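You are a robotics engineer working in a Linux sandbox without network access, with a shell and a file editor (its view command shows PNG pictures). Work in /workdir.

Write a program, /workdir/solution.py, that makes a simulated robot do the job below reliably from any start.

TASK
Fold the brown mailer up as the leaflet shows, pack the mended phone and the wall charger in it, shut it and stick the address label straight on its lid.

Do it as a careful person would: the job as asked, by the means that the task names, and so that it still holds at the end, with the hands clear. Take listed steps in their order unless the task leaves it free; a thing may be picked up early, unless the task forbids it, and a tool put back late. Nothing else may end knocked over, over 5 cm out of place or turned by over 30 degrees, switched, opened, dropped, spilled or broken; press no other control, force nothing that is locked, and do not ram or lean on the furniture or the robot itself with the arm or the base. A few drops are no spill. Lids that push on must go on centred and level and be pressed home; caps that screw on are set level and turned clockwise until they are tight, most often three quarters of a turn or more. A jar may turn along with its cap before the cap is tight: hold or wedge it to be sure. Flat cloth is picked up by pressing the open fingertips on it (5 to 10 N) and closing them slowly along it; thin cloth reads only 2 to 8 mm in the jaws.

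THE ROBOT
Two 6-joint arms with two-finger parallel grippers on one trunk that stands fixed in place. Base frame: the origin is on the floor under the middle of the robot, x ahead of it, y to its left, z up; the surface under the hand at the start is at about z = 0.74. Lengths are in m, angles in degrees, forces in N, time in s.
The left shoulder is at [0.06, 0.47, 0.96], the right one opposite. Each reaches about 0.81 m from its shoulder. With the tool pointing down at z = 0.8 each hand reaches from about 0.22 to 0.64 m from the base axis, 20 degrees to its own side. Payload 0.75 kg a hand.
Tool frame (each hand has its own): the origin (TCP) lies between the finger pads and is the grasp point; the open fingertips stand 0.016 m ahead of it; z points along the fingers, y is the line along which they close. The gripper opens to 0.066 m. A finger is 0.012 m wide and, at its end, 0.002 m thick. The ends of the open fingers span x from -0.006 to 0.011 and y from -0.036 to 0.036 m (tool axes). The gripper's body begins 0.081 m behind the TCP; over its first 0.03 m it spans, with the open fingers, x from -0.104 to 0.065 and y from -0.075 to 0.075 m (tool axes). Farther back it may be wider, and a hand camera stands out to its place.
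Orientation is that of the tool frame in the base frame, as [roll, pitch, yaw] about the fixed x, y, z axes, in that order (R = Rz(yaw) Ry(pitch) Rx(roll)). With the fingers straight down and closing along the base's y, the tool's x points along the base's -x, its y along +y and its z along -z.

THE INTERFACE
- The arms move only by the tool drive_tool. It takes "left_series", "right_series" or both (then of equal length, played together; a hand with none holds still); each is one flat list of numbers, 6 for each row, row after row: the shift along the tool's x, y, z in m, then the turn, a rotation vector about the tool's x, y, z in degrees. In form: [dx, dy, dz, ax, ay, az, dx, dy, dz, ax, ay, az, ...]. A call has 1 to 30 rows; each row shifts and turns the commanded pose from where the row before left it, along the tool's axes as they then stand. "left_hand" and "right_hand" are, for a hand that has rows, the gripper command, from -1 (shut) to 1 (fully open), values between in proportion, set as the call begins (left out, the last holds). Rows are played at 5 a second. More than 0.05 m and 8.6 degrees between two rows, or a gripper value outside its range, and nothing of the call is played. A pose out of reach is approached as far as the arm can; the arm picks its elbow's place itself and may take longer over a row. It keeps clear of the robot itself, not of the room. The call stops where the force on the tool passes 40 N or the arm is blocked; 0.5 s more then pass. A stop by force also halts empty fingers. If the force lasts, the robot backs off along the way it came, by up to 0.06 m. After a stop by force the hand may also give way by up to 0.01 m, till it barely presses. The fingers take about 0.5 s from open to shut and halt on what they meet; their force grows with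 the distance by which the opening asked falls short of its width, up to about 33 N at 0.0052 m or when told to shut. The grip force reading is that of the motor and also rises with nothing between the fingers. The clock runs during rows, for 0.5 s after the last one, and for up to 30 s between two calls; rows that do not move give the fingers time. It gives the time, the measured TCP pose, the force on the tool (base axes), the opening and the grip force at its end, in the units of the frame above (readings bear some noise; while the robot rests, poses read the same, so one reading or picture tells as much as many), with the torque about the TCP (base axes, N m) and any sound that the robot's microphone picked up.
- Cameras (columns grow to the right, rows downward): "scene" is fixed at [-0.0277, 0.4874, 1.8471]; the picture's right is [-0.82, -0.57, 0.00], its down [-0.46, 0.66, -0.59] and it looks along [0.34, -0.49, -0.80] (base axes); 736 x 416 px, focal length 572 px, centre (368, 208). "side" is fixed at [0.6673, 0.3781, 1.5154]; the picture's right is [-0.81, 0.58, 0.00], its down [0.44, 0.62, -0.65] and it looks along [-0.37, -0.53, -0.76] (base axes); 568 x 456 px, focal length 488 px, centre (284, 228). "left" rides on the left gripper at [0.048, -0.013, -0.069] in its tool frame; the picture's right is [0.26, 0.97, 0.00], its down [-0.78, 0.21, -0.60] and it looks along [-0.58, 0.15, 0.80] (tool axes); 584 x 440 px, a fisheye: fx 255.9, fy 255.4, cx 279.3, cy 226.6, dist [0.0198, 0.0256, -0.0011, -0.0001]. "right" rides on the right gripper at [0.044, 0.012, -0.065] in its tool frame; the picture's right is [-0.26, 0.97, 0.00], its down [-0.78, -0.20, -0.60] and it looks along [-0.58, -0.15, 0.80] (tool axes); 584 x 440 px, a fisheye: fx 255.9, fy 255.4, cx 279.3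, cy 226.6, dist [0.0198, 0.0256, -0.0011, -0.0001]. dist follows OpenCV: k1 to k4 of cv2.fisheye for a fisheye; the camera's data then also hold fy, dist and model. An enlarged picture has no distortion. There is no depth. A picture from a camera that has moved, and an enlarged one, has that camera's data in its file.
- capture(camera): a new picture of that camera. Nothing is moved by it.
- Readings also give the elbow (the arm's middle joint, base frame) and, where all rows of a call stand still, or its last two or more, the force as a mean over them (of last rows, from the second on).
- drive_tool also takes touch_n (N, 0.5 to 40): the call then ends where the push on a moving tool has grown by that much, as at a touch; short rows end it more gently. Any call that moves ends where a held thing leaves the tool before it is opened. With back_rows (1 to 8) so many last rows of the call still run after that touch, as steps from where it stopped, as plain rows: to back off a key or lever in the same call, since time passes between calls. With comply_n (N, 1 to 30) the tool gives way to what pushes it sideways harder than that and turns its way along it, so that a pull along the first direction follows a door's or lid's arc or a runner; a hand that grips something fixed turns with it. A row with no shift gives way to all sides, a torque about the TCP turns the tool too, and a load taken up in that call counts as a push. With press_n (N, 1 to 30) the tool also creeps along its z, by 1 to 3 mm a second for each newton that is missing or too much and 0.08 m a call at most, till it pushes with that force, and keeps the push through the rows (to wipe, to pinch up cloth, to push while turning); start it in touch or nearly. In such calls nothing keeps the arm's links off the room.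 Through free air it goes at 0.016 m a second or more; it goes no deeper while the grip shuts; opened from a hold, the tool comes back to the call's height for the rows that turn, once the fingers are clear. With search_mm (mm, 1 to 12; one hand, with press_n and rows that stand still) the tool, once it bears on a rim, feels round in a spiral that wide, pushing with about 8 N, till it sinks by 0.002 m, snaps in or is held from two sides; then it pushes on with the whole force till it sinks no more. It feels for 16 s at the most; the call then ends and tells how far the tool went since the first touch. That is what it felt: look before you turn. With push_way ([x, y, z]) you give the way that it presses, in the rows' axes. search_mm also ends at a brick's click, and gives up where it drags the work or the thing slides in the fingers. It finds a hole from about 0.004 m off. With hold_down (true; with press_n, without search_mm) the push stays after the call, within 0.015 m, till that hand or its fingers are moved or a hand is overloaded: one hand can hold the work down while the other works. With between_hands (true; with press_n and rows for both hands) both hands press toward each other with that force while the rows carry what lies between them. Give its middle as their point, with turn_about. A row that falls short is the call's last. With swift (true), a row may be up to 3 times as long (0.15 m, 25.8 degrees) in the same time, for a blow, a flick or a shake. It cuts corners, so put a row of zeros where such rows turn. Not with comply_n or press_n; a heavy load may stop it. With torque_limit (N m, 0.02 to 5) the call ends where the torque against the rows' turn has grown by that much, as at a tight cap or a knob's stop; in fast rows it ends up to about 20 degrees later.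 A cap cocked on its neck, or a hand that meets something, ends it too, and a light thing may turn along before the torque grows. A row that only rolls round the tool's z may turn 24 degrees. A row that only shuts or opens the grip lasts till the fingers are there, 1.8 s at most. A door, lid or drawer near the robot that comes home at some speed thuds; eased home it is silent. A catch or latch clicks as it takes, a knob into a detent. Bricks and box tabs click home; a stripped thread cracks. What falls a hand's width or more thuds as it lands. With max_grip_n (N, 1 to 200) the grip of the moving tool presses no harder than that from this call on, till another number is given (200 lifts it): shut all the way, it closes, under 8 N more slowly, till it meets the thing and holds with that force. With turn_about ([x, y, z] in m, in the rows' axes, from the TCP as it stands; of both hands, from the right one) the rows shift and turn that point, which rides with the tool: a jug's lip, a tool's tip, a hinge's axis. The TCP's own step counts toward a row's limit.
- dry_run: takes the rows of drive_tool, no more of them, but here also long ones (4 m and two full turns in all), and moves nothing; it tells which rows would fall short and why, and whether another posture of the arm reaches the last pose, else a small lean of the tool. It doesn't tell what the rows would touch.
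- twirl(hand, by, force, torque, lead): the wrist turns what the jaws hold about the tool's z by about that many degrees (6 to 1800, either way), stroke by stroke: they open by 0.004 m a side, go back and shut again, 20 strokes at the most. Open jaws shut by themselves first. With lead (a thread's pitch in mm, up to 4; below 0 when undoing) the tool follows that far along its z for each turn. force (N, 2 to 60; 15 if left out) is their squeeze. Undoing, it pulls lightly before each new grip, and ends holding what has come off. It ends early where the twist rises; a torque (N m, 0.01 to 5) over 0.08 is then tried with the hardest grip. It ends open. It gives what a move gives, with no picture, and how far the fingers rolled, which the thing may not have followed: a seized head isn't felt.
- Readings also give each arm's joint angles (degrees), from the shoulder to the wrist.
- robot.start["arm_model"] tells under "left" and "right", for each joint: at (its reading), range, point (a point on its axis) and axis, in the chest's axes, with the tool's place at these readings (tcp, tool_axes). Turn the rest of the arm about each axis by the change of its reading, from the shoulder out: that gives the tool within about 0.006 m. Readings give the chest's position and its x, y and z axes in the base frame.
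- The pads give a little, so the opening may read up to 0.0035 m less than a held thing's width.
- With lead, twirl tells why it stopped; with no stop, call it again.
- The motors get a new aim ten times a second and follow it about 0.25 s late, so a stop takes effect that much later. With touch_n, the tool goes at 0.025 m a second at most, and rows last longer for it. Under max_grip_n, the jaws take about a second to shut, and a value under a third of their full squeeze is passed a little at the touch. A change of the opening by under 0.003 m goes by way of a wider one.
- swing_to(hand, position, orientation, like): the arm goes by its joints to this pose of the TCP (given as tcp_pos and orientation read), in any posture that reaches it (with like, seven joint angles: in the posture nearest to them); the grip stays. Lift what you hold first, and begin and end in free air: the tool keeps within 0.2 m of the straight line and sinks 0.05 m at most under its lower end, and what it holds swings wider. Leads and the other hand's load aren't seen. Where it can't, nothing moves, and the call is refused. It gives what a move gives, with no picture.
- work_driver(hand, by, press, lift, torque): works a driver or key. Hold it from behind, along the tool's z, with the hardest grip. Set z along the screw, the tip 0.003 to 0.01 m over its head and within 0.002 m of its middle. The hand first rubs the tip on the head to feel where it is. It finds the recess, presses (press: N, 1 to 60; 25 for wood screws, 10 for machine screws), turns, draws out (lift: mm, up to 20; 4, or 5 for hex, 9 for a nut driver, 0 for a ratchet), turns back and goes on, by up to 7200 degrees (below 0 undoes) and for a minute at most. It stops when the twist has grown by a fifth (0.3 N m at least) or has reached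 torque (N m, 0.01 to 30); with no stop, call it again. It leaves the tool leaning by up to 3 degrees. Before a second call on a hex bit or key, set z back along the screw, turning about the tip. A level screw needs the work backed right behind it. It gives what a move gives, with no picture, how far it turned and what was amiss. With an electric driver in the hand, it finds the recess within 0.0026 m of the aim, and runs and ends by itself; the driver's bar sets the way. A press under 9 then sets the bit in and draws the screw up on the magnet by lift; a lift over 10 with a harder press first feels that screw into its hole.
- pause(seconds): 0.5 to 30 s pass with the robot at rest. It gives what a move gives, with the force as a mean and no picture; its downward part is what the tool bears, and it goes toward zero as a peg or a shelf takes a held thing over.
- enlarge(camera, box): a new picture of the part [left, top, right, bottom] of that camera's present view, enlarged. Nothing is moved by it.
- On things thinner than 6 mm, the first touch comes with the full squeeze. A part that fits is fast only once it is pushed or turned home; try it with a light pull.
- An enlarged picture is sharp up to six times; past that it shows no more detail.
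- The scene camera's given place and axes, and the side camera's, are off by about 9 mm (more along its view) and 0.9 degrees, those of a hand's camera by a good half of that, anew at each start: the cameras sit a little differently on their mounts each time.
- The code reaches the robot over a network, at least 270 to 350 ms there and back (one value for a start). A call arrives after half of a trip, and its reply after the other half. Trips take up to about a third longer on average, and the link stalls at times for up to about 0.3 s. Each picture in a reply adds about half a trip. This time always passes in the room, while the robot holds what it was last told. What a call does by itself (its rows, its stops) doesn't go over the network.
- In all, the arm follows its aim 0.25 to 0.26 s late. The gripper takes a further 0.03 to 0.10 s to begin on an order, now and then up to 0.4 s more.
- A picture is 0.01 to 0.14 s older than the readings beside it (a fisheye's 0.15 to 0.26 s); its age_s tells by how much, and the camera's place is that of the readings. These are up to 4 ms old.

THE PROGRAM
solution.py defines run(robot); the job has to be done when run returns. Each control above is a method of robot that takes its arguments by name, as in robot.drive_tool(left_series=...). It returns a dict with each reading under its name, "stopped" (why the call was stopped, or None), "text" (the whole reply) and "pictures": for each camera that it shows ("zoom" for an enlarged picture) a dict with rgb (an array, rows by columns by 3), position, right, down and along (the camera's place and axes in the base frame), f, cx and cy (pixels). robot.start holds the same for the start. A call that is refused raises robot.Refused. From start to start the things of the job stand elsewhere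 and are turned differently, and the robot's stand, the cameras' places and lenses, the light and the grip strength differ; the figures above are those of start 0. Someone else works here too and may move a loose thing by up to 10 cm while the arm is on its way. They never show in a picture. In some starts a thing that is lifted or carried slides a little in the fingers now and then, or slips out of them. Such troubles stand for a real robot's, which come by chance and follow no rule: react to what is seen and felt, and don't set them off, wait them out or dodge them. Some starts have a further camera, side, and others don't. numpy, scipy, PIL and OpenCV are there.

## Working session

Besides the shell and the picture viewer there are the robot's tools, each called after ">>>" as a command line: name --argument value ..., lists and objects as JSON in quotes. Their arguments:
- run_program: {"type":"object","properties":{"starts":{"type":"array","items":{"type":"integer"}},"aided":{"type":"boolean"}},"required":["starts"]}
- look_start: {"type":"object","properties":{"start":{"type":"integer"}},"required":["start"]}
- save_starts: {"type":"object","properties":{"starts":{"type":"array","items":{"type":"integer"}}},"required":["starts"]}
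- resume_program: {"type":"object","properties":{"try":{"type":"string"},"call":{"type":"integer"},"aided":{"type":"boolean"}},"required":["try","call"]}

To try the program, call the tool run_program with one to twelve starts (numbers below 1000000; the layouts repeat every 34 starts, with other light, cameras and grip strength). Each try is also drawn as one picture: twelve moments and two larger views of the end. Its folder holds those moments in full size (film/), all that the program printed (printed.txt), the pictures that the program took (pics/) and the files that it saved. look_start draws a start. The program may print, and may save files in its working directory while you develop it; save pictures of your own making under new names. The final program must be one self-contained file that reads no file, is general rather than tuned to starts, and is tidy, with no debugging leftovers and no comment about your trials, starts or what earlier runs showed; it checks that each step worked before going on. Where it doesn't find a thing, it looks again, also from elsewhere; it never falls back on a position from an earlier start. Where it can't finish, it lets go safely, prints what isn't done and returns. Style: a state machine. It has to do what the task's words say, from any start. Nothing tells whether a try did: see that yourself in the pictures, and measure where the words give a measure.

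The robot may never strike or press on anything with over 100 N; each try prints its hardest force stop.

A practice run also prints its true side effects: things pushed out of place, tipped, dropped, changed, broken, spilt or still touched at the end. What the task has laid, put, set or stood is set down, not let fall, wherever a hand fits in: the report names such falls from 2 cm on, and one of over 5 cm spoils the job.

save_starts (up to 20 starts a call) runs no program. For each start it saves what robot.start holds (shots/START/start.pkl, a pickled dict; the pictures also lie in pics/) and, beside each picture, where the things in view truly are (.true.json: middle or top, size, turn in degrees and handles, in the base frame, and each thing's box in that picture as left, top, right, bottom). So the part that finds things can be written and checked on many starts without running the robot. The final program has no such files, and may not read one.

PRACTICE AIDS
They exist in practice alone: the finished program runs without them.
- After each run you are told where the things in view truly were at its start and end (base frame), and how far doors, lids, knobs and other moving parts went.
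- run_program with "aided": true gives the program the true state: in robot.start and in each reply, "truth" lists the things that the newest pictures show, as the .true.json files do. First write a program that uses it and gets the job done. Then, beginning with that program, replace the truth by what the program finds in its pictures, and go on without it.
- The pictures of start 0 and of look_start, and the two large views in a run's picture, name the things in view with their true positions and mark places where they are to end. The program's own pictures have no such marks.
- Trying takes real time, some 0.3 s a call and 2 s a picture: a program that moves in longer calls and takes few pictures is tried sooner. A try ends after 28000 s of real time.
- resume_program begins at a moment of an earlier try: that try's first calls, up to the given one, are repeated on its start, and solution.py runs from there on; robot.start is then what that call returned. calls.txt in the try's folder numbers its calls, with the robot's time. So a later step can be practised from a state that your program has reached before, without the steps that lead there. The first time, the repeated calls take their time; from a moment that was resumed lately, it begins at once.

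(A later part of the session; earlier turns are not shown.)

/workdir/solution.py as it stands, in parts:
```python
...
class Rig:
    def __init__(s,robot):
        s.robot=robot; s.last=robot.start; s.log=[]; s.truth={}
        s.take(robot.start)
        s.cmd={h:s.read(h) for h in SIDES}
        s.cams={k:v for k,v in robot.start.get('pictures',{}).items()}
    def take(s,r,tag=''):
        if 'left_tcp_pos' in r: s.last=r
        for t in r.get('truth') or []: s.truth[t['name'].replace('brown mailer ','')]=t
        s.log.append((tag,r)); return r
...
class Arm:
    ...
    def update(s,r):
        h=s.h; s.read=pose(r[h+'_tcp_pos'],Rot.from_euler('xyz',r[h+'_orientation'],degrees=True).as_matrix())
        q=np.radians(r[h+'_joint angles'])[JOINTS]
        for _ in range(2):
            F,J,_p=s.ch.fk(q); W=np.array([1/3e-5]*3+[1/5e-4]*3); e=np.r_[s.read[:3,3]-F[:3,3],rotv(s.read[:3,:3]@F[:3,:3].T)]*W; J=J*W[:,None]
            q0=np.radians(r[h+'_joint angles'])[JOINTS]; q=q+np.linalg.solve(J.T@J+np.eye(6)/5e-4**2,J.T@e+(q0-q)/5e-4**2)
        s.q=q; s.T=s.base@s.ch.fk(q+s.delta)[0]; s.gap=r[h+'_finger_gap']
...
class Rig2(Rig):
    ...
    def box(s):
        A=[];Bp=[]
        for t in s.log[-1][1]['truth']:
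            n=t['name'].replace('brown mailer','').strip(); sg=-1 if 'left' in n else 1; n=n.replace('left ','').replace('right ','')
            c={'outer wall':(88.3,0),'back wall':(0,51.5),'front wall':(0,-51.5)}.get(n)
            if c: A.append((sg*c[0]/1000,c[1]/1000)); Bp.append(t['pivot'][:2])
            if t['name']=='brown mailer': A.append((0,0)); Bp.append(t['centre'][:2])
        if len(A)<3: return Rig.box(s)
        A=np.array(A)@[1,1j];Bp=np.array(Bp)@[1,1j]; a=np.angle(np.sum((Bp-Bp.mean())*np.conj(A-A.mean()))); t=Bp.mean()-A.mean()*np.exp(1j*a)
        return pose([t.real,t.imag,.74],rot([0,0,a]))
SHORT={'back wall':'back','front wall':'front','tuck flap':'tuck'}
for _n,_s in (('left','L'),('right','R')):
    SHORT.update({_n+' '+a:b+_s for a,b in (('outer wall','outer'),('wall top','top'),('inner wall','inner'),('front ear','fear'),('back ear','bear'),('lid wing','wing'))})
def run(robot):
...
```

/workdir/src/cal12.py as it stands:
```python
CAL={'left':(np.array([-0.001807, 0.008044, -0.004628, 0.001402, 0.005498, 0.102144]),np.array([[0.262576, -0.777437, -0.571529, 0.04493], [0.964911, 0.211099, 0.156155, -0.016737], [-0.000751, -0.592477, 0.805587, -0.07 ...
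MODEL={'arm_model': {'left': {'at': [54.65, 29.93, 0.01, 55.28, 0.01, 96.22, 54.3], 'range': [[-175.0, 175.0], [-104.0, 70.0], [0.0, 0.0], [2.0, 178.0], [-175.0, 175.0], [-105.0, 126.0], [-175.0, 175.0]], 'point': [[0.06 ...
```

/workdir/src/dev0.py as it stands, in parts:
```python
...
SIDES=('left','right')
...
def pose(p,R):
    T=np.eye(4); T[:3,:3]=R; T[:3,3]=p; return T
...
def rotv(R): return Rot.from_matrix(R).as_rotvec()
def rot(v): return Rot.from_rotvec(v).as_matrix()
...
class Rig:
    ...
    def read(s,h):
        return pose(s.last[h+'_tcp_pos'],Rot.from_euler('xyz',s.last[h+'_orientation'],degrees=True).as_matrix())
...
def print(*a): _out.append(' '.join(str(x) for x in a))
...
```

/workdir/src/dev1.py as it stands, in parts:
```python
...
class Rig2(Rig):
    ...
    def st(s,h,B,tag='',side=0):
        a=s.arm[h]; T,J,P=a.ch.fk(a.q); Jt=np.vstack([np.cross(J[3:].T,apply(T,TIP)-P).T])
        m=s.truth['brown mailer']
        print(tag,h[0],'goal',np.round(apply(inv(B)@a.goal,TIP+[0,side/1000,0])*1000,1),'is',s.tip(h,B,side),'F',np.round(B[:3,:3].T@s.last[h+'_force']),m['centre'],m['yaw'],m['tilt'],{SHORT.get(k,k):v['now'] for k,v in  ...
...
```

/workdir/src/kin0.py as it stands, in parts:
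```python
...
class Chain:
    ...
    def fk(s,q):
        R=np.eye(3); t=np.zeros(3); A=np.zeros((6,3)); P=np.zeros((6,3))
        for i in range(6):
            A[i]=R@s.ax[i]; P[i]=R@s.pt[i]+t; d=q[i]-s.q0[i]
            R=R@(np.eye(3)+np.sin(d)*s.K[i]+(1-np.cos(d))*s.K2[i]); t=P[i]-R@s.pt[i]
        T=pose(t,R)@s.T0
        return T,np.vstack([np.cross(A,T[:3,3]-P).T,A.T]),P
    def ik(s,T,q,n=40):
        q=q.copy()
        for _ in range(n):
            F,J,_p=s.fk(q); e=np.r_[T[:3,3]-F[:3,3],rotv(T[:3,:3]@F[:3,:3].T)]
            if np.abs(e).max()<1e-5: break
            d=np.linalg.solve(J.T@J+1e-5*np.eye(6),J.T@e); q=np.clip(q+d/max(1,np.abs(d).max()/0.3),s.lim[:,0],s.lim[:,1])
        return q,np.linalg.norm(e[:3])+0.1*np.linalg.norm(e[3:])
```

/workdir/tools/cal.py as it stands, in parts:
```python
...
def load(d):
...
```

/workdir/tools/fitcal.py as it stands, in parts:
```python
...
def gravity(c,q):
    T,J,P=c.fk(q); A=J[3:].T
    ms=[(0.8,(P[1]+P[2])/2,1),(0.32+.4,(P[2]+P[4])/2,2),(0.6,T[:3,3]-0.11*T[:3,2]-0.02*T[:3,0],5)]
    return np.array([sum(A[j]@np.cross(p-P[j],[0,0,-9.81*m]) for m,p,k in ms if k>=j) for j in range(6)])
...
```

```bash
cd /workdir; cat > tools/sysid2.py <<'E'
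exec(open('tools/cal.py').read())
from scipy.optimize import least_squares
exec(open('tools/fitcal.py').read().split("'rb'))\n")[1].split('for h in SIDES')[0])
for d in sorted(glob.glob('runs/009*')):
    rec=pickle.load(open(d+'/rec.pkl','rb')); st=pickle.load(open(d+'/log.pkl','rb'))[0][1]
    for h in SIDES:
        ch=Chain(st['arm_model'][h],np.array(st['chest position']))
        q=np.array([r[h][0] for r in rec]); qc=np.array([r[h][1] for r in rec]); s=np.array([r[h][2] for r in rec]); G=np.array([gravity(ch,r[h][0]) for r in rec]); k=np.array([r[h][3] for r in rec]); j=np.array([r[h][4] for r in rec])
        C=[ch.fk(x)[0] for x in qc]; c0=np.mean([c[:3,3] for c in C],0)
        def res(x,raw=False):
            E=pose(c0,np.eye(3))@pose(x[:3],rot(x[3:6]))@pose(-c0,np.eye(3))
            Q=np.array([ch.ik(E@c,x0)[0] for c,x0 in zip(C,qc)])
            r=np.degrees(q-Q)+s*x[6:12]-G*x[12:18]
            return r if raw else np.r_[r.ravel(),x[12:18]*.01]
        o=least_squares(res,np.zeros(18),loss='soft_l1',f_scale=.2,diff_step=None,x_scale=np.r_[[.01]*6,[1]*12],jac='3-point'); x=o.x; r=res(x,True)
        print(d,h,'E',(x[:3]*1000).round(1),np.degrees(x[3:6]).round(2),'lag',x[6:12].round(2),'g',x[12:18].round(2),'rms',r.std(0).round(2))
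        if h=='right' and '12' in d[-3:]:
            for a,b,c,e in zip(r,s,np.degrees(q),j): print(e,a.round(2),b,c.round(0))
E
python3 tools/sysid2.py
```

```text
runs/009_start12 left E [ 20.4 -14.1  38. ] [-4.57 -4.37 -1.55] lag [-0.33  0.71  0.38  0.13  0.15  0.36] g [ 0.    0.21  0.41  2.41  6.29 -2.36] rms [0.94 1.19 1.23 0.87 0.54 1.09]
runs/009_start12 right E [ 0. -0.  0.] [0. 0. 0.] lag [ 1.6   0.63  0.42  0.37 -0.03  0.33] g [ 0.    0.21 -0.81  1.09  6.83 -5.77] rms [1.61 0.77 0.78 0.87 1.03 2.26]
0 [-1.35 -0.19  2.13  0.24  0.02  0.19] [-1  1  1  1  1  1] [ 30.   3. 139.  52.  35. -74.]
1 [ 0.98  0.25  1.77  0.38  0.67 -0.12] [1 1 1 1 1 1] [ 32.   5. 141.  55.  38. -72.]
2 [ 0.97 -0.05  1.81 -0.11  0.96 -0.21] [ 1  1  1 -1 -1 -1] [ 34.   7. 144.  53.  36. -73.]
3 [ 1.01  0.09  1.81 -0.34  1.01 -0.33] [ 1  1  1 -1 -1 -1] [ 34.   7. 144.  53.  36. -74.]
4 [ 0.05 -1.62  0.02 -1.72  2.69  1.8 ] [-1  1  1  1 -1 -1] [ 34.   8. 144.  53.  35. -74.]
5 [-0.01 -2.09 -0.16 -2.07  2.63  2.81] [-1 -1 -1  1 -1  1] [ 32.   6. 142.  55.  33. -71.]
6 [ 2.73 -2.1  -0.07 -2.78  2.65  3.13] [ 1 -1  1  1 -1 -1] [ 34.   4. 144.  56.  31. -72.]
0 [ 0.63 -0.09 -0.44  0.28  1.71  1.04] [-1 -1 -1 -1  1  1] [ 17.  32.  78.  36.  68. -60.]
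1 [ 3.31 -0.7   0.12  0.8   1.62  0.88] [ 1  1  1  1 -1  1] [ 19.  33.  80.  38.  66. -58.]
2 [ 0.76 -0.99  0.16  0.6   1.69  1.36] [-1  1  1  1  1 -1] [ 17.  35.  82.  40.  68. -60.]
3 [ 0.74 -0.98  0.23  0.62  1.71  1.3 ] [-1  1  1  1  1 -1] [ 17.  35.  82.  40.  68. -60.]
4 [ 3.19 -0.44  0.07  0.93  2.    1.07] [ 1 -1 -1  1 -1  1] [ 19.  34.  81.  42.  66. -58.]
5 [ 3.26 -0.68 -0.21  0.18  1.91  0.79] [ 1  1  1 -1  1 -1] [ 21.  35.  82.  40.  68. -60.]
6 [ 0.65 -0.53 -0.01  0.47  1.99  0.79] [-1 -1  1 -1  1 -1] [ 20.  34.  84.  38.  70. -62.]
0 [ 3.14 -0.76  0.34  0.45  2.31  0.61] [ 1 -1 -1 -1 -1  1] [ 20.  12. 110.  42.  69. -69.]
1 [ 1.24 -0.22 -0.45  0.14  1.74  0.68] [-1 -1  1  1  1  1] [ 19.  11. 110.  43.  71. -67.]
2 [ 1.21 -0.18 -0.33 -0.1   1.75  0.02] [-1 -1  1 -1  1  1] [ 17.   8. 113.  41.  73. -65.]
3 [ 1.19 -0.19 -0.3  -0.12  1.79  0.04] [-1 -1  1 -1  1  1] [ 17.   8. 113.  41.  73. -65.]
4 [ 2.66  1.47 -2.03 -1.1   3.7  -0.98] [-1 -1  1  1 -1  1] [ 16.   8. 113.  42.  73. -64.]
5 [ 5.09  1.38 -1.7  -1.28  3.33 -0.82] [ 1  1 -1  1  1 -1] [ 18.   9. 112.  44.  74. -65.]
6 [ 5.18  1.12 -1.35 -1.31  3.16 -1.17] [ 1 -1 -1  1  1  1] [ 20.   8. 110.  46.  77. -64.]
0 [ 1.14  0.76  0.17  1.48  0.09 -5.48] [-1  1 -1  1  1 -1] [ 29.  -1. 128.  26.  38. -63.]
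1 [ 1.61  1.05 -0.52  0.45  0.72 -3.99] [-1  1  1  1 -1  1] [ 27.   2. 128.  27.  36. -60.]
2 [ 4.03  0.67 -0.2   0.32  0.55 -4.7 ] [ 1 -1 -1 -1  1  1] [ 29.   0. 127.  26.  39. -58.]
3 [ 4.07  0.59 -0.32  0.13  0.73 -4.57] [ 1 -1 -1 -1  1  1] [ 29.   0. 127.  26.  39. -58.]
4 [ 4.06  0.6   0.25  0.22 -0.1  -4.7 ] [ 1  1 -1 -1  1  1] [ 31.   1. 126.  23.  40. -56.]
5 [ 1.54  0.28 -0.21  0.09  0.45 -4.11] [-1 -1 -1 -1  1  1] [ 29.  -0. 123.  21.  43. -53.]
6 [ 3.97  0.79 -0.35 -0.13  0.8  -3.98] [ 1  1  1  1  1 -1] [ 31.   1. 124.  22.  45. -55.]
0 [ 5.1   0.27 -0.17 -0.84  0.57 -2.51] [ 1  1  1  1  1 -1] [ 37.  15. 103.  15.  59. -18.]
1 [ 4.84 -0.05  0.27 -1.26  0.64 -2.79] [ 1  1  1 -1 -1 -1] [ 39.  17. 106.  13.  57. -21.]
2 [ 2.24  0.18 -0.09 -1.36  0.58 -2.89] [-1 -1  1 -1 -1  1] [ 38.  16. 108.  11.  55. -19.]
3 [ 2.23  0.14 -0.02 -1.37  0.55 -2.9 ] [-1 -1  1 -1 -1  1] [ 38.  16. 108.  11.  55. -19.]
4 [ 2.22  0.1   0.03 -0.99  0.32 -2.65] [-1 -1  1  1  1 -1] [ 35.  14. 110.  12.  57. -21.]
5 [ 2.17  0.08  0.04 -1.03  0.12 -2.88] [-1 -1  1 -1 -1 -1] [ 33.  12. 112.  11.  54. -23.]
6 [ 2.16  0.31 -0.38 -0.61  0.46 -3.26] [-1 -1  1  1  1 -1] [ 31.  10. 114.  13.  57. -26.]
0 [ 4.81 -0.02  0.21 -1.33  0.54 -2.58] [ 1 -1 -1 -1 -1  1] [ 37.  12. 110.  12.  60. -22.]
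1 [ 2.   -0.01  0.4  -0.73  0.09 -2.93] [-1 -1  1  1  1 -1] [ 36.  10. 111.  14.  62. -24.]
2 [ 4.76 -0.03  0.54 -0.53  0.63 -3.04] [ 1 -1 -1  1 -1 -1] [ 37.   8. 110.  17.  60. -26.]
3 [ 4.77 -0.03  0.45 -0.53  0.67 -3.03] [ 1 -1 -1  1 -1 -1] [ 37.   8. 110.  17.  60. -26.]
4 [ 2.1   0.22  0.34 -0.97  0.32 -3.11] [-1  1  1 -1 -1  1] [ 36.   9. 111.  15.  58. -25.]
5 [ 2.25  0.36  0.03 -0.57 -0.   -3.4 ] [-1 -1 -1 -1 -1  1] [ 34.   8. 109.  13.  56. -23.]
6 [ 2.26  0.42  0.27 -0.46 -0.72 -3.44] [-1 -1 -1 -1  1  1] [ 31.   6. 107.  11.  57. -20.]
runs/009_start20 left E [ 19.5 -13.6  35.1] [-4.42 -4.08 -1.54] lag [-0.42  0.93  0.42  0.2   0.1   0.27] g [-0.    0.17  0.34  1.71  7.37 -2.89] rms [0.95 1.21 1.17 0.83 0.49 1.07]
runs/009_start20 right E [-6.4 13.7 -1.7] [-0.13  0.67  5.84] lag [0.24 0.59 0.43 0.07 0.11 0.44] g [-0.   -0.25 -0.56 -5.39  2.22 20.5 ] rms [0.97 0.73 0.85 1.07 0.75 1.22]
```

```bash
cd /workdir; cat > /tmp/a.py <<'E'
exec(open('tools/cal.py').read())
d='runs/009_start12'
rec=pickle.load(open(d+'/rec.pkl','rb')); log=pickle.load(open(d+'/log.pkl','rb')); st=log[0][1]
for h in SIDES:
    ch=Chain(st['arm_model'][h],np.array(st['chest position']))
    print(h)
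    for r in rec[:28]:
        q,qc,s,k,j=r[h]; T=ch.fk(q)[0]; C=ch.fk(qc)[0]
        print(k,j,np.degrees(q-qc).round(2),s,((T[:3,3]-C[:3,3])*1000).round(1),np.degrees(rotv(T[:3,:3]@C[:3,:3].T)).round(1))
print(set(l for e in log for l in e[1]['text'].split('\n') if ':' not in l))
print([ (i,e[1]['stopped']) for i,e in enumerate(log) if e[1].get('stopped')])
E
python3 /tmp/a.py
```

```text
left
0 0 [-0.22  1.76 -0.23 -0.19  0.13  0.57] [ 1 -1  1  1  1 -1] [  1.6   1.8 -12.8] [1.5 0.8 0.7]
0 1 [0.16 1.42 1.15 0.01 0.49 0.39] [-1 -1 -1 -1 -1 -1] [ -5.6   5.9 -18.8] [2.5 1.8 0.2]
0 2 [-0.15  1.63 -0.07 -0.31  0.44  0.44] [ 1 -1  1  1 -1 -1] [  1.    2.2 -13.4] [1.8 0.9 0.5]
0 3 [-0.14  1.5   0.15 -0.2   0.19  0.36] [ 1 -1  1  1 -1 -1] [  0.6   2.2 -13.4] [1.6 0.9 0.4]
0 4 [-0.28  1.47  1.13 -0.07  0.3  -0.63] [ 1 -1 -1  1  1  1] [ -0.7   6.2 -19.4] [ 2.6  1.2 -0.3]
0 5 [-0.03  0.06  0.54 -0.48 -0.06  0.16] [ 1  1  1  1 -1  1] [ 0.2  2.9 -3.8] [ 0.7 -0.1  0. ]
0 6 [ 0.22  0.12  1.58 -0.05  0.   -0.13] [-1  1 -1 -1 -1  1] [ -5.4   6.1 -10.8] [ 1.5  0.8 -0.4]
1 0 [-0.21  1.27  1.26  0.2   0.   -0.14] [ 1 -1 -1 -1  1  1] [ -1.5   8.1 -18. ] [2.4 1.  0.2]
1 1 [ 0.19  1.19  1.12  0.4   0.22 -0.34] [-1 -1 -1 -1  1 -1] [ -4.    5.3 -17.6] [ 2.4  1.1 -0.2]
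1 2 [-0.19  0.15  1.48 -0.68 -0.23  0.39] [ 1  1 -1  1  1  1] [ -0.2   7.4 -10. ] [1.4 0.1 0.1]
1 3 [-0.2   0.16  1.42 -0.09 -0.21  0.37] [ 1  1 -1  1  1  1] [ -1.    7.1 -10.2] [1.2 0.6 0.4]
1 4 [ 0.41  0.28 -0.08 -0.26  0.51  0.38] [-1  1  1  1 -1 -1] [-2.3 -0.1 -2.3] [ 0.6  0.1 -0. ]
1 5 [ 0.52  1.4   0.95 -0.29  0.62  0.74] [-1 -1 -1 -1 -1 -1] [ -5.2   4.4 -18.8] [2.5 1.1 0.2]
1 6 [-0.26  0.02  1.2   0.55  0.61 -0.11] [ 1  1 -1 -1 -1 -1] [-0.7  8.3 -9.8] [1.5 0.9 0.7]
2 0 [-0.4   0.36  0.03 -0.09  0.06  0.03] [ 1  1  1  1  1 -1] [ 2.1  2.3 -2.6] [0.4 0.2 0.4]
2 1 [-1.33 -0.4  -0.96 -1.18  1.14 -1.37] [ 1  1  1  1 -1  1] [11.3  1.4  5.8] [-0.1 -0.9 -1.1]
2 2 [-1.19  0.66  0.13 -0.56  0.86 -1.56] [ 1 -1 -1 -1 -1  1] [ 6.   8.2 -6. ] [ 1.5  0.1 -0.8]
2 3 [-1.21  0.56  0.12 -0.57  0.86 -1.56] [ 1 -1 -1 -1 -1  1] [ 6.3  8.1 -5.3] [ 1.4  0.  -0.8]
2 4 [-2.89 -1.65 -2.14 -2.37 -0.71 -3.07] [1 1 1 1 1 1] [32.2 -9.3 19.8] [-3.6 -4.2 -1.6]
2 5 [-2.26 -2.15 -2.47 -2.68 -0.8  -2.37] [-1  1  1 -1 -1  1] [ 30.7 -14.3  23.3] [-4.1 -4.5 -1.9]
2 6 [-2.58 -2.11 -3.05 -2.89 -0.53 -1.87] [-1  1  1 -1  1 -1] [ 34.7 -16.7  21.9] [-4.2 -4.5 -1.5]
3 0 [-1.87  0.12 -4.71 -0.91  1.98 -2.38] [ 1 -1  1  1  1  1] [25.4 -6.9 23.3] [-3.1 -4.  -1.7]
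3 1 [-2.28 -0.08 -4.29 -0.2   1.97 -2.99] [ 1 -1  1 -1 -1  1] [26.4 -6.3 23.8] [-3.4 -3.7 -1.3]
3 2 [-1.92 -0.96 -4.93 -0.33  2.57 -2.3 ] [-1  1  1 -1 -1 -1] [ 26.8 -11.1  32.4] [-4.1 -3.9 -1.7]
3 3 [-1.97 -0.93 -4.82 -0.29  2.56 -2.45] [-1  1  1 -1 -1 -1] [ 26.6 -10.5  31.6] [-4.1 -3.9 -1.7]
3 4 [-1.57 -1.29 -3.67  0.19  2.22 -3.08] [-1  1 -1 -1 -1  1] [21.1 -8.2 29.2] [-3.6 -3.8 -2.1]
3 5 [-1.37 -1.09 -4.21 -0.4   2.15 -1.77] [-1  1 -1  1  1 -1] [22.8 -8.9 29.7] [-3.3 -3.8 -1.6]
3 6 [-1.22 -1.34 -5.33 -0.02  2.1  -1.98] [-1  1  1 -1  1  1] [ 30.  -15.3  34.7] [-4.4 -4.8 -1.6]
right
0 0 [ 0.25 -0.17  0.11 -0.33 -0.27 -0.32] [-1  1  1  1  1  1] [-0.7 -0.  -0. ] [-0.2 -0.5  0.7]
0 1 [-0.62  0.27 -0.06 -0.18  0.   -0.71] [1 1 1 1 1 1] [ 2.3 -2.4 -1.3] [-0.1 -0.2  0.1]
0 2 [-0.63 -0.03  0.14  0.1   0.16 -0.14] [ 1  1  1 -1 -1 -1] [ 1.1 -2.1 -0. ] [ 0.   0.2 -0.5]
0 3 [-0.59  0.11  0.16 -0.12  0.21 -0.25] [ 1  1  1 -1 -1 -1] [ 0.3 -2.6 -0.8] [-0.1  0.3 -0.2]
0 4 [ 1.65 -1.61 -1.6  -2.24  1.88  1.88] [-1  1  1  1 -1 -1] [ 0.6 11.2 11.5] [ 1.1 -0.8  2.7]
0 5 [ 1.58 -0.8  -1.08 -2.59  2.06  2.26] [-1 -1 -1  1 -1  1] [-5.6  8.4  7. ] [0.3 0.5 2.7]
0 6 [ 1.13 -0.84 -1.88 -3.31  2.18  3.25] [ 1 -1  1  1 -1 -1] [0.3 9.7 9.5] [0.6 0.2 2.1]
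1 0 [ 2.22  1.84 -2.25  0.29  1.92  0.5 ] [-1 -1 -1 -1  1  1] [-7.4 20.7 -3.8] [0.3 1.6 2.7]
1 1 [ 1.71 -0.03 -2.51  0.07  1.74  0.32] [ 1  1  1  1 -1  1] [-1.9 17.1 13.7] [ 0.8 -0.8  2.4]
1 2 [ 2.36 -0.33 -2.37 -0.13  1.47  1.4 ] [-1  1  1  1  1 -1] [-2.8 21.  14.4] [ 0.5 -0.6  2.1]
1 3 [ 2.34 -0.32 -2.31 -0.12  1.48  1.34] [-1  1  1  1  1 -1] [-3.1 20.8 14. ] [ 0.5 -0.6  2.2]
1 4 [ 1.59  1.5  -1.68  0.18  1.89  0.46] [ 1 -1 -1  1 -1  1] [-7.8 14.6 -3.7] [0.2 1.7 2.3]
1 5 [ 1.66 -0.01 -2.74  0.18  1.68  0.82] [ 1  1  1 -1  1 -1] [-0.2 16.9 14.1] [ 1.  -0.7  1.9]
1 6 [ 2.25  1.37 -2.48  0.48  1.56  0.81] [-1 -1  1 -1  1 -1] [-4.7 20.3  1.7] [0.6 0.8 2.2]
2 0 [ 1.54  0.79 -1.21  0.45  1.51 -0.03] [ 1 -1 -1 -1 -1  1] [-5.5 10.9  2.3] [0.6 1.  2.2]
2 1 [ 2.84  1.31 -2.86 -0.62  1.    0.02] [-1 -1  1  1  1  1] [-0.8 17.2  3.8] [ 0.1 -0.8  3.7]
2 2 [ 2.81  1.3  -2.72 -0.1   0.93 -0.66] [-1 -1  1 -1  1  1] [ 0.3 17.2  4.2] [ 0.6 -1.   3.9]
2 3 [ 2.79  1.3  -2.69 -0.13  0.97 -0.64] [-1 -1  1 -1  1  1] [ 0.1 17.   4.1] [ 0.6 -0.9  3.9]
2 4 [ 4.26  2.95 -4.42 -1.84  2.84 -1.66] [-1 -1  1  1 -1  1] [-3.4 21.9  0.8] [-0.3 -0.5  8.1]
2 5 [ 3.49  1.61 -3.25 -2.05  2.42 -0.86] [ 1  1 -1  1  1 -1] [-6.3 16.   2.5] [-0.6 -0.7  6.6]
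2 6 [ 3.58  2.61 -2.96 -2.1   2.32 -1.87] [ 1 -1 -1  1  1  1] [-9.2 15.7 -4.8] [-0.8 -0.4  7.4]
3 0 [ 2.74  0.82 -1.42  0.91  1.17 -5.14] [-1  1 -1  1  1 -1] [-7.2 18.8  2.2] [-0.  -1.   7.3]
3 1 [ 3.2   1.14 -2.87 -0.1   1.66 -4.34] [-1  1  1  1 -1  1] [-1.  23.2  6.2] [-0.1 -1.6  7.8]
3 2 [ 2.44  2.03 -1.77  0.51  1.61 -5.04] [ 1 -1 -1 -1  1  1] [-6.6 16.7 -4. ] [-0.7  0.   7.3]
3 3 [ 2.47  1.94 -1.89  0.32  1.79 -4.92] [ 1 -1 -1 -1  1  1] [-6.5 16.8 -3.1] [-0.8  0.   7.4]
3 4 [ 2.47  0.7  -1.33  0.41  0.99 -5.05] [ 1  1 -1 -1  1  1] [-6.3 16.2  2.1] [-0.2 -1.2  7.2]
3 5 [ 3.13  1.65 -1.89  0.28  1.66 -4.45] [-1 -1 -1 -1  1  1] [-8.3 20.5 -1.3] [-0.7 -0.1  7.6]
3 6 [ 2.37  0.9  -2.78 -0.69  1.69 -3.71] [ 1  1  1  1  1 -1] [ 0.3 16.6  7. ] [-0.1 -1.6  6.8]
set()
[]
```

```bash
cd /workdir; cat > /tmp/a.py <<'E'
exec(open('tools/cal.py').read())
d='runs/009_start12'
log=pickle.load(open(d+'/log.pkl','rb')); st=log[0][1]
base=set(log[1][1])
for i,e in enumerate(log[1:35]):
    r=e[1]; print(i+1,r['t'],r['left_tcp_pos'],r['right_tcp_pos'],{k:v for k,v in r.items() if k not in base and 'allow' not in k}, [l for l in r['text'].split('\n') if l.split(':')[0] not in base and 'allow' not in l])
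E
python3 /tmp/a.py
```

```text
1 2.0 [0.3162, 0.1119, 0.8933] [0.3406, -0.2426, 1.0636] {} []
2 3.9 [0.3161, 0.1121, 0.8933] [0.3448, -0.2454, 0.8973] {} []
3 6.5 [0.3255, 0.0907, 0.9052] [0.2903, -0.2254, 0.8623] {} []
4 7.7 [0.2993, 0.0873, 0.9062] [0.2765, -0.2367, 0.85] {} []
5 8.9 [0.323, 0.0877, 0.9325] [0.2468, -0.2368, 0.8329] {} []
6 10.0 [0.3074, 0.0738, 0.945] [0.2249, -0.2469, 0.8128] {} []
7 11.6 [0.307, 0.0738, 0.945] [0.2241, -0.2474, 0.812] {'left_mean force': [5.26, -8.35, 0.03], 'right_mean force': [0.52, -0.2, 2.6]} ['left_mean force: [5.26, -8.35, 0.03]', 'right_mean force: [0.52, -0.2, 2.6]']
8 12.6 [0.2862, 0.0631, 0.9682] [0.2219, -0.25, 0.8081] {'right hand out of reach, approached as far as the arm can': "row 1 (row 1: the arm would meet the robot's body; short by 0.018 m and 3.0 degrees)"} ["right hand out of reach, approached as far as the arm can: row 1 (row 1: the arm would meet the robot's body; short by 0.018 m and 3.0 degrees)"]
9 14.0 [0.2647, 0.0511, 0.9551] [0.2521, -0.2462, 0.8195] {} []
10 15.1 [0.2893, 0.05, 0.9457] [0.2486, -0.2424, 0.8255] {} []
11 17.4 [0.2649, 0.0754, 0.8944] [0.4999, -0.1958, 0.8971] {} []
12 19.0 [0.2559, 0.0651, 0.9175] [0.5134, -0.2151, 0.9102] {} []
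13 20.7 [0.2777, 0.0663, 0.9483] [0.5045, -0.1989, 0.9004] {} []
14 22.3 [0.2671, 0.056, 0.9476] [0.4916, -0.2104, 0.8766] {} []
15 23.9 [0.2663, 0.0557, 0.9474] [0.4913, -0.2106, 0.8762] {'left_mean force': [-3.04, 7.12, -0.64], 'right_mean force': [0.55, 0.77, 2.73]} ['left_mean force: [-3.04, 7.12, -0.64]', 'right_mean force: [0.55, 0.77, 2.73]']
16 25.8 [0.2723, 0.061, 0.9249] [0.499, -0.1901, 0.8911] {} []
17 27.6 [0.2928, 0.0566, 0.9458] [0.4746, -0.1818, 0.8763] {} []
18 29.0 [0.2872, 0.0351, 0.9564] [0.4643, -0.2034, 0.8698] {} []
19 33.1 [0.2586, 0.102, 0.8653] [0.3488, -0.2348, 0.9124] {} []
20 36.2 [0.2305, 0.1154, 0.8381] [0.3566, -0.2284, 0.9249] {} []
21 38.2 [0.2174, 0.1174, 0.8239] [0.3531, -0.2313, 0.9369] {'left hand out of reach, approached as far as the arm can': "row 6 (row 6: the arm would meet the robot's body; short by 0.004 m and 0.0 degrees)"} ["left hand out of reach, approached as far as the arm can: row 6 (row 6: the arm would meet the robot's body; short by 0.004 m and 0.0 degrees)"]
22 41.1 [0.2156, 0.0973, 0.837] [0.3432, -0.2514, 0.9395] {} []
23 42.7 [0.2159, 0.0972, 0.8377] [0.343, -0.2516, 0.9394] {'left_mean force': [0.66, 1.21, -4.78], 'right_mean force': [6.7, 2.91, -2.21]} ['left_mean force: [0.66, 1.21, -4.78]', 'right_mean force: [6.7, 2.91, -2.21]']
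24 44.4 [0.2107, 0.0966, 0.8379] [0.3448, -0.2545, 0.9413] {'left hand out of reach, approached as far as the arm can': "row 4 (row 4: the arm would meet the robot's body; short by 0.003 m and 1.0 degrees)"} ["left hand out of reach, approached as far as the arm can: row 4 (row 4: the arm would meet the robot's body; short by 0.003 m and 1.0 degrees)"]
25 47.0 [0.222, 0.1129, 0.8182] [0.3392, -0.2411, 0.9463] {} []
26 50.1 [0.2271, 0.1455, 0.7957] [0.3328, -0.2222, 0.9681] {} []
27 54.3 [0.3413, 0.0795, 0.9181] [0.3386, -0.2483, 0.9001] {} []
28 55.4 [0.3182, 0.0737, 0.9214] [0.3435, -0.2505, 0.8985] {} []
29 56.6 [0.3042, 0.076, 0.9224] [0.3484, -0.2599, 0.8811] {} []
30 57.6 [0.3149, 0.0943, 0.8994] [0.3441, -0.2526, 0.8923] {} []
31 59.2 [0.3147, 0.0949, 0.8986] [0.3442, -0.2525, 0.8932] {'left_mean force': [0.51, -1.54, 3.4], 'right_mean force': [0.36, -0.77, -5.16]} ['left_mean force: [0.51, -1.54, 3.4]', 'right_mean force: [0.36, -0.77, -5.16]']
32 60.2 [0.3383, 0.1031, 0.8864] [0.3402, -0.2422, 0.8932] {} []
33 61.4 [0.354, 0.1024, 0.8848] [0.3541, -0.2478, 0.9119] {} []
34 62.6 [0.3516, 0.1225, 0.8624] [0.3319, -0.2447, 0.8958] {} []
```

```bash
cd /workdir
cat > src/base.py <<'E'
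import time

import cv2
import numpy as np
from scipy.optimize import least_squares
from scipy.spatial.transform import Rotation

SIDES = ('left', 'right')
TABLE = 0.74
UP = np.array([0., 0., 1.])


class Trouble(Exception):
    """A step did not work out."""


# ---------------------------------------------------------------- geometry

def unit(v):
    v = np.asarray(v, float)
    return v / np.linalg.norm(v)


def pose(p=(0, 0, 0), R=np.eye(3)):
    T = np.eye(4)
    T[:3, :3], T[:3, 3] = R, p
    return T


def inv(T):
    return pose(-T[:3, :3].T @ T[:3, 3], T[:3, :3].T)


def apply(T, X):
    return np.asarray(X, float) @ T[:3, :3].T + T[:3, 3]


def skew(a):
    return np.array([[0, -a[2], a[1]], [a[2], 0, -a[0]], [-a[1], a[0], 0]])


def rot(v):
    angle = np.linalg.norm(v)
    if angle < 1e-12:
        return np.eye(3)
    K = skew(np.asarray(v) / angle)
    return np.eye(3) + np.sin(angle) * K + (1 - np.cos(angle)) * K @ K


def rotv(R):
    w = np.array([R[2, 1] - R[1, 2], R[0, 2] - R[2, 0], R[1, 0] - R[0, 1]]) / 2
    sin, cos = np.linalg.norm(w), (np.trace(R) - 1) / 2
    if cos < -0.9:
        return Rotation.from_matrix(R).as_rotvec()
    return w if sin < 1e-9 else w * np.arctan2(sin, cos) / sin


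def axes(z, y):
    """The rotation with this z axis whose y axis is nearest to y."""
    z = unit(z)
    y = unit(np.asarray(y, float) - z * np.dot(y, z))
    return np.column_stack([np.cross(y, z), y, z])


def squared_up(M):
    u, _, v = np.linalg.svd(M)
    return u @ v


def between(A, B, f):
    turn = rotv(A[:3, :3].T @ B[:3, :3])
    return pose(A[:3, 3] + f * (B[:3, 3] - A[:3, 3]), A[:3, :3] @ rot(f * turn))


def apart(A, B):
    """Distance in metres and angle in degrees between two poses."""
    return np.linalg.norm(A[:3, 3] - B[:3, 3]), np.degrees(np.linalg.norm(rotv(A[:3, :3].T @ B[:3, :3])))


def sind(a):
    return np.sin(np.radians(a))


def cosd(a):
    return np.cos(np.radians(a))

E
cat > src/motion.py <<'E'

# ---------------------------------------------------------------- arms

JOINTS = [0, 1, 3, 4, 5, 6]                             # the third reading is no real joint
TIP = pose([0.003, 0, 0.016])                           # between the fingertips, from the TCP
OPEN = 0.066
STIFFNESS = np.array([48., 265., 227., 11., 40., 10.])  # N m per radian
USUAL_SAG = np.radians([0, .5, .5, 0, 0, 0])
USUAL_LAG = np.radians([.3, .65, .55, .2, .13, .35])


class Chain:
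    """Kinematics of one arm, from its joints to the point between its fingertips."""

    def __init__(self, model, chest):
        self.q0 = np.radians(model['at'])[JOINTS]
        self.limits = np.radians(model['range'])[JOINTS]
        self.points = np.array(model['point'])[JOINTS] + chest
        self.axes = np.array([unit(model['axis'][j]) for j in JOINTS])
        self.end = pose(np.array(model['tcp']) + chest, squared_up(np.array(model['tool_axes']).T)) @ TIP
        self.K = np.array([skew(a) for a in self.axes])
        self.K2 = self.K @ self.K

    def forward(self, q):
        """Pose, Jacobian and the places of the joints."""
        d = (q - self.q0)[:, None, None]
        turns = np.eye(3) + np.sin(d) * self.K + (1 - np.cos(d)) * self.K2
        R, t, A, P = np.eye(3), np.zeros(3), np.zeros((6, 3)), np.zeros((6, 3))
        for i in range(6):
            A[i], P[i] = R @ self.axes[i], R @ self.points[i] + t
            R = R @ turns[i]
            t = P[i] - R @ self.points[i]
        T = pose(t, R) @ self.end
        return T, np.vstack([np.cross(A, T[:3, 3] - P).T, A.T]), P

    def inverse(self, T, q):
        """Joints near q for a pose, and by how much they miss it."""
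        for _ in range(40):
            F, J, _ = self.forward(q)
            e = np.r_[T[:3, 3] - F[:3, 3], rotv(T[:3, :3] @ F[:3, :3].T)]
            if np.abs(e).max() < 2e-5:
                break
            d = np.linalg.solve(J.T @ J + 1e-5 * np.eye(6), J.T @ e)
            q = np.clip(q + d / max(1, np.abs(d).max() / 0.3), *self.limits.T)
        return q, np.linalg.norm(e[:3]) + 0.1 * np.linalg.norm(e[3:])

    def weight(self, q):
        """Rough torque of the arm's own weight on each joint."""
        T, J, P = self.forward(q)
        masses = ((0.8, (P[1] + P[2]) / 2, 1), (0.7, (P[2] + P[4]) / 2, 2), (0.6, apply(T, [-0.02, 0, -0.125]), 5))
        return sum(np.einsum('ij,ij->i', J[3:].T, np.cross(p - P, -9.81 * m * UP)) * (np.arange(6) <= last)
                   for m, p, last in masses)


class Arm:
    """One arm: where it truly is, and what to command so that its soft, sticky joints get somewhere."""

    def __init__(self, side, start):
        self.side = side
        self.chain = Chain(start['arm_model'][side], np.array(start['chest position']))
        self.offset, self.base, self.mount = np.zeros(6), np.eye(4), None
        self.servo = np.column_stack([USUAL_SAG, np.zeros(6), USUAL_LAG])
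        self.samples = []
        self.way, self.trim, self.force = np.zeros(6), np.zeros(6), np.zeros(3)
        self.command, self.grip = None, OPEN
        self.read(start)
        self.aim, self.goal = self.q, self.T

    def read(self, reply):
        R = Rotation.from_euler('xyz', reply[self.side + '_orientation'], degrees=True).as_matrix()
        T = pose(reply[self.side + '_tcp_pos'], R) @ TIP
        q = np.radians(reply[self.side + '_joint angles'])[JOINTS]
        F, J, _ = self.chain.forward(q)
        weight = np.repeat([10., 1.], 3)
        e, J = np.r_[T[:3, 3] - F[:3, 3], rotv(R @ F[:3, :3].T)] * weight, J * weight[:, None]
        self.q = q + np.linalg.solve(J.T @ J + np.eye(6), J.T @ e)
        self.gap = reply[self.side + '_finger_gap']
        self.squeeze = reply[self.side + '_finger_force']

    def true(self, q):
        return self.base @ self.chain.forward(q + self.offset)[0]

    @property
    def T(self):
        return self.true(self.q)

    def solve(self, T, near=None):
        q, miss = self.chain.inverse(inv(self.base) @ T, (self.aim if near is None else near) + self.offset)
        q = q - self.offset
        inside = np.all(np.abs(q - self.chain.limits.mean(1)) < np.ptp(self.chain.limits, axis=1) / 2 - 0.05)
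        return q if miss < 5e-4 and inside else None

    def drive(self, q, force):
        """Joint command under which the arm comes to rest at q while it pushes with a force."""
        rest = self.servo[:, 0] + self.servo[:, 1] * self.chain.weight(q) - self.servo[:, 2] * self.way
        return q - rest + self.trim + self.chain.forward(q)[1][:3].T @ force / STIFFNESS

    def learn(self, commanded, travel):
        """Refit sag and friction of each joint from where free moves came to rest."""
        self.samples.append((self.q - commanded, self.chain.weight(self.q), self.way.copy(), travel))
        error, load, way, far = (np.array(v) for v in zip(*self.samples))
        for j in range(6):
            w = (far[:, j] > 0.01) * 0.98 ** np.arange(len(far))[::-1] / np.radians(0.15) ** 2
            A = np.column_stack([np.ones(len(w)), load[:, j], -way[:, j]])
            prior = 1 / np.radians([0.5, 0.3, 0.25]) ** 2
            self.servo[j] = np.linalg.solve(A.T @ (A * w[:, None]) + np.diag(prior),
                                            A.T @ (w * error[:, j]) + prior * [USUAL_SAG[j], 0, USUAL_LAG[j]])


class Hands:
    """Moves both arms through true poses of their fingertips."""

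    def __init__(self, robot):
        self.robot = robot
        self.arm = {side: Arm(side, robot.start) for side in SIDES}

    def take(self, reply):
        if 'left_tcp_pos' in reply:
            for arm in self.arm.values():
                arm.read(reply)
        return reply

    def swing(self, side, q):
        """Go by the joints; this also makes the robot's commanded pose known."""
        arm = self.arm[side]
        arm.way, arm.trim, arm.force = np.zeros(6), np.zeros(6), np.zeros(3)
        command = arm.drive(q, arm.force)
        T = arm.chain.forward(command)[0] @ inv(TIP)
        self.take(self.robot.swing_to(
            hand=side, position=T[:3, 3].tolist(), like=np.insert(np.degrees(command), 2, 0).tolist(),
            orientation=Rotation.from_matrix(T[:3, :3]).as_euler('xyz', degrees=True).tolist()))
        arm.command, arm.aim, arm.goal = T, q, arm.true(q)

    def go(self, step=0.03, turn=7., grip=None, force=None, free=False, wait=0, **ways):
        """Lead the named hands together through their poses; step and turn are the most per row."""
        options = {k: ways.pop(k) for k in list(ways) if k not in SIDES}
        ways = {s: w if isinstance(w, list) else [w] for s, w in ways.items()}
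        for side in list(grip or ()) + list(force or ()):
            ways.setdefault(side, [self.arm[side].goal])
        legs = max(len(w) for w in ways.values())
        ways = {s: [self.arm[s].goal] + w + w[-1:] * (legs - len(w)) for s, w in ways.items()}
        paths = {s: [] for s in ways}
        for i in range(legs):
            n = max(int(np.ceil(max(np.divide(apart(w[i], w[i + 1]), (step, turn)).max(), 1) - 1e-6)) for w in ways.values())
            for s, w in ways.items():
                paths[s] += [between(w[i], w[i + 1], (k + 1) / n) for k in range(n)]
        aims = {s: self.joint_path(s, path) for s, path in paths.items()}
        commands, last, travel = {}, {}, {}
        for s in ways:
            arm, commands[s], travel[s] = self.arm[s], [], np.zeros(6)
            push = np.array((force or {}).get(s, arm.force), float)
            before = arm.q if free else arm.aim
            for k, q in enumerate(aims[s]):
                change = q - before
                travel[s] = np.where(change * arm.way > 0, travel[s], 0) + np.abs(change)
                arm.way = np.clip(arm.way + change / np.radians(0.06), -1, 1)
                arm.trim = arm.trim * (not free)
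                last[s], before = arm.drive(q, arm.force + (push - arm.force) * (k + 1) / len(aims[s])), q
                commands[s].append(arm.chain.forward(last[s])[0] @ inv(TIP))
            arm.aim, arm.goal, arm.force = aims[s][-1], ways[s][-1], push
        for s, gap in (grip or {}).items():
            self.arm[s].grip = gap
            options[s + '_hand'] = float(np.clip(2 * gap / OPEN - 1, -1, 1))
        reply = self.play(commands, wait, options)
        if free:
            for s in ways:
                self.arm[s].learn(last[s], travel[s])
        return reply

    def joint_path(self, side, path):
        aims = [self.arm[side].aim]
        for T in path:
            aims.append(self.arm[side].solve(T, aims[-1]))
            if aims[-1] is None:
                raise Trouble(f'the {side} hand cannot reach {np.round(T[:3, 3], 3)}')
        return aims[1:]

    def play(self, commands, wait, options):
        rows = {s: [] for s in commands}
        for targets in zip(*commands.values()):
            starts = [self.arm[s].command for s in commands]
            n = int(max(np.divide(apart(A, B), (0.0495, 8.5)).max() for A, B in zip(starts, targets))) + 1
            for s, A, B in zip(commands, starts, targets):
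                for k in range(n):
                    D = inv(between(A, B, k / n)) @ between(A, B, (k + 1) / n)
                    rows[s] += D[:3, 3].tolist() + np.degrees(rotv(D[:3, :3])).tolist()
                self.arm[s].command = B
        rows = {s: r + [0.] * 6 * wait for s, r in rows.items()}
        for i in range(0, max(map(len, rows.values())), 180):
            reply = self.take(self.robot.drive_tool(**{s + '_series': r[i:i + 180] for s, r in rows.items()}, **options))
            short = [f'{k}: {v}' for k, v in reply.items() if 'out of reach' in k]
            if reply['stopped'] or short:
                for s in rows:
                    self.swing(s, self.arm[s].q)
                raise Trouble(reply['stopped'] or short[0])
        return reply

    def error(self, side):
        return self.arm[side].goal[:3, 3] - self.arm[side].T[:3, 3]

    def settle(self, *sides, within=0.001, tries=3):
        """Correct what is left between the hands and their goals."""
        for _ in range(tries):
            off = [s for s in sides if np.linalg.norm(self.error(s)) > within]
            if not off:
                break
            for s in off:
                arm = self.arm[s]
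                miss = arm.aim - arm.q
                miss = miss * (np.abs(miss) > np.radians(0.03))
                same = miss * arm.way > 0
                arm.trim = arm.trim + np.where(same, 0.9, 0.3) * miss
                arm.way = np.where(miss == 0, arm.way / 2, np.clip(arm.way * same + miss / np.radians(0.12), -1, 1))
            self.go(**{s: self.arm[s].goal for s in off})

E
cat > src/dev2.py <<'E'

import pickle, builtins
np.set_printoptions(precision=4,suppress=True,linewidth=170)
Rot=Rotation
_out=[]
def print(*a): _out.append(' '.join(str(x) for x in a))
SHORT={'back wall':'back','front wall':'front','tuck flap':'tuck','lid':'lid'}
for _n,_s in (('left','L'),('right','R')):
    SHORT.update({_n+' '+a:b+_s for a,b in (('outer wall','outer'),('wall top','top'),('inner wall','inner'),('front ear','fear'),('back ear','bear'),('lid wing','wing'))})
class Spy:
    def __init__(s,robot):
        s.r=robot; s.start=robot.start; s.Refused=robot.Refused; s.log=[('',robot.start)]; s.truth={}; s.tag=''; s.note(robot.start); s.n=0
        if 'arm_model' not in s.start: s.start={**MODEL,**s.start}
    def note(s,r):
        for t in r.get('truth') or []: s.truth[t['name'].replace('brown mailer ','')]=t
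        s.seen={t['name'].replace('brown mailer ','') for t in r.get('truth') or []}
        if 't' in r: s.t=r['t']
        if r.get('sound') or r.get('sounds'): print('  SOUND',r.get('sound') or r.get('sounds'))
    def __getattr__(s,n):
        def f(**k):
            r=getattr(s.r,n)(**k); s.log.append((s.tag,r,n,k)); s.note(r); s.n+=1; return r
        return f
    def ang(s): return {SHORT[k]:v['now'] for k,v in s.truth.items() if k in SHORT}
    def box(s):
        A=[];Bp=[]
        for n,t in s.truth.items():
            if n not in s.seen: continue
            sg=-1 if 'left' in n else 1; n=n.replace('left ','').replace('right ','')
            c={'outer wall':(88.3,0),'back wall':(0,51.5),'front wall':(0,-51.5)}.get(n)
            if c: A.append((sg*c[0]/1000,c[1]/1000)); Bp.append(t['pivot'][:2])
            if n=='brown mailer': A.append((0,0)); Bp.append(t['centre'][:2])
        m=s.truth['brown mailer']
        if len(A)<3: return pose([*m['centre'][:2],.74],rot([0,0,np.radians(m['yaw'])]))
        A=np.array(A)@[1,1j];Bp=np.array(Bp)@[1,1j]; a=np.angle(np.sum((Bp-Bp.mean())*np.conj(A-A.mean()))); t=Bp.mean()-A.mean()*np.exp(1j*a)
        return pose([t.real,t.imag,.74],rot([0,0,a]))
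def at(B,tip,z,y,side=0):
    R=B[:3,:3]@axes(z,y); return pose(apply(B,np.array(tip,float)/1000)-R[:,1]*side/1000,R)
class Dev(Hands):
    def __init__(s,robot):
        Hands.__init__(s,robot); s.B=robot.box(); s.cams={}
        for h,a in s.arm.items():
            a.offset,X,a.base=CAL[h]; a.mount=inv(TIP)@X; a.goal=a.T
    def st(s,tag='',hs=SIDES,side={}):
        o=''
        for h in hs:
            a=s.arm[h]; y=[0,side.get(h,0)*a.gap/2,0]; g=apply(inv(s.B)@a.goal,y)*1000; p=apply(inv(s.B)@a.T,y)*1000
            o+=f" {h[0]} {p[0]:.1f},{p[1]:.1f},{p[2]:.1f} e({p[0]-g[0]:.1f},{p[1]-g[1]:.1f},{p[2]-g[2]:.1f}) g{a.gap*1000:.1f}/{a.squeeze:.0f}"
        r=s.robot; D=inv(s.B)@r.box()
        print(f"#{r.n} {tag}{o} box({D[0,3]*1000:.0f},{D[1,3]*1000:.0f},{np.degrees(np.arctan2(D[1,0],D[0,0])):.0f},t{r.truth['brown mailer']['tilt']})",' '.join(f"{SHORT[k]}{'' if k in r.seen else '?'}={v['now']:.0f}" for k,v in r.truth.items() if k in SHORT and abs(v['now'])>0.6))
    def cap(s,c,tag=''):
        s.robot.tag=tag; return s.take(s.robot.capture(camera=c))
    def zoom(s,c,p,w,tag=''):
        if c not in s.cams: s.cams[c]=s.robot.start.get('pictures',{}).get(c) or s.cap(c)['pictures'][c]
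        cam=s.cams[c]; p=apply(s.B,np.array(p)/1000); d=p-cam['position']; z=d@cam['along']; q=np.array([cam['cx']+cam['f']*(d@cam['right'])/z, cam['cy']+cam['f']*(d@cam['down'])/z]); H,W=cam['rgb'].shape[:2]
        w=min(w/1000*cam['f']/z,W/2-1); h=w*H/W; x=np.clip(q[0],w,W-w); y=np.clip(q[1],h,H-h); s.robot.tag=tag
        return s.take(s.robot.enlarge(camera=c,box=[int(x-w),int(y-h),int(x+w),int(y+h)]))
    def sync(s,h,T): s.swing(h,s.arm[h].solve(T))
def run(robot):
    robot=Spy(robot); g=Dev(robot)
    try: main(g,robot)
    except Exception:
        import traceback; print(traceback.format_exc()[-900:])
    finally:
        pickle.dump(robot.log,open('log.pkl','wb')); open('out.txt','w').write('\n'.join(_out)+'\n')
E
cat > mk.sh <<'E'
cd /workdir; cat src/base.py src/motion.py src/vis0.py src/cal12.py src/dev2.py exp/$1.py > solution.py; python3 -m py_compile solution.py
E
cat > exp/e6.py <<'E'
def main(g,robot):
    B=g.B; rng=np.random.default_rng(1)
    L=lambda p: at(B,p,[.5,.2,-1],[0,1,0])
    t=8; Rr=lambda p,gap,t=t: at(B,p,[-sind(t),0,-cosd(t)],[-1,0,0],-gap/2)
    g.sync('left',L([-90,30,150])); g.sync('right',Rr([235,22,150],66))
    for k in range(6):
        g.go(left=L(np.array([-90,40,110])+rng.uniform(-40,40,3)),right=Rr(np.array([210,40,110])+rng.uniform(-40,40,3),66,rng.uniform(0,20)),free=True,grip={'left':0}); g.st('free',side={'right':-1})
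    for a in g.arm.values(): print(np.degrees(a.servo).T.round(2))
    S={'right':-1}
    g.go(left=L([-40,0,20]),right=Rr([215,22,15],66),free=True); g.cap('scene'); g.st('near',side=S)
    g.go(left=L([-40,0,8]),right=Rr([215,22,6],66),step=.005); g.st('low',side=S)
    for i in range(3): g.settle('left','right',tries=1,within=.0005); g.st('fix',side=S)
    g.go(left=L([-40,0,2]),right=Rr([215,22,-2],66),step=.003); g.st('down',side=S)
    g.go(force={'left':[0,0,-12]},wait=1); g.st('press',side=S)
    for gap in (58,52,46,40):
        g.go(grip={'right':gap/1000},wait=1); g.st('close',side=S)
    g.cap('right','in')
    p=apply(inv(B)@g.arm['right'].goal,[0,-.02,0])*1000
    for du,z in ((0,2),(-1,5),(-2,10),(-5,18),(-10,28),(-20,40),(-35,52),(-55,60),(-80,65),(-105,65)):
        g.go(right=Rr([p[0]+du,22,z],40),step=.005); g.st('arc',['right'],side=S)
        if z in (10,52): g.cap('right','arc')
    g.zoom('scene',[100,0,50],200,'up')
    g.go(right=[Rr([p[0]-60,22,75],40),Rr([240,22,130],40)]); g.st('off',['right'],S); g.zoom('scene',[100,0,50],200,'off')
    for i in range(2):
        g.take(robot.pause(seconds=4)); g.st('wait',['right'],S)
E
sh mk.sh e6
```

```text
(no output)
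```

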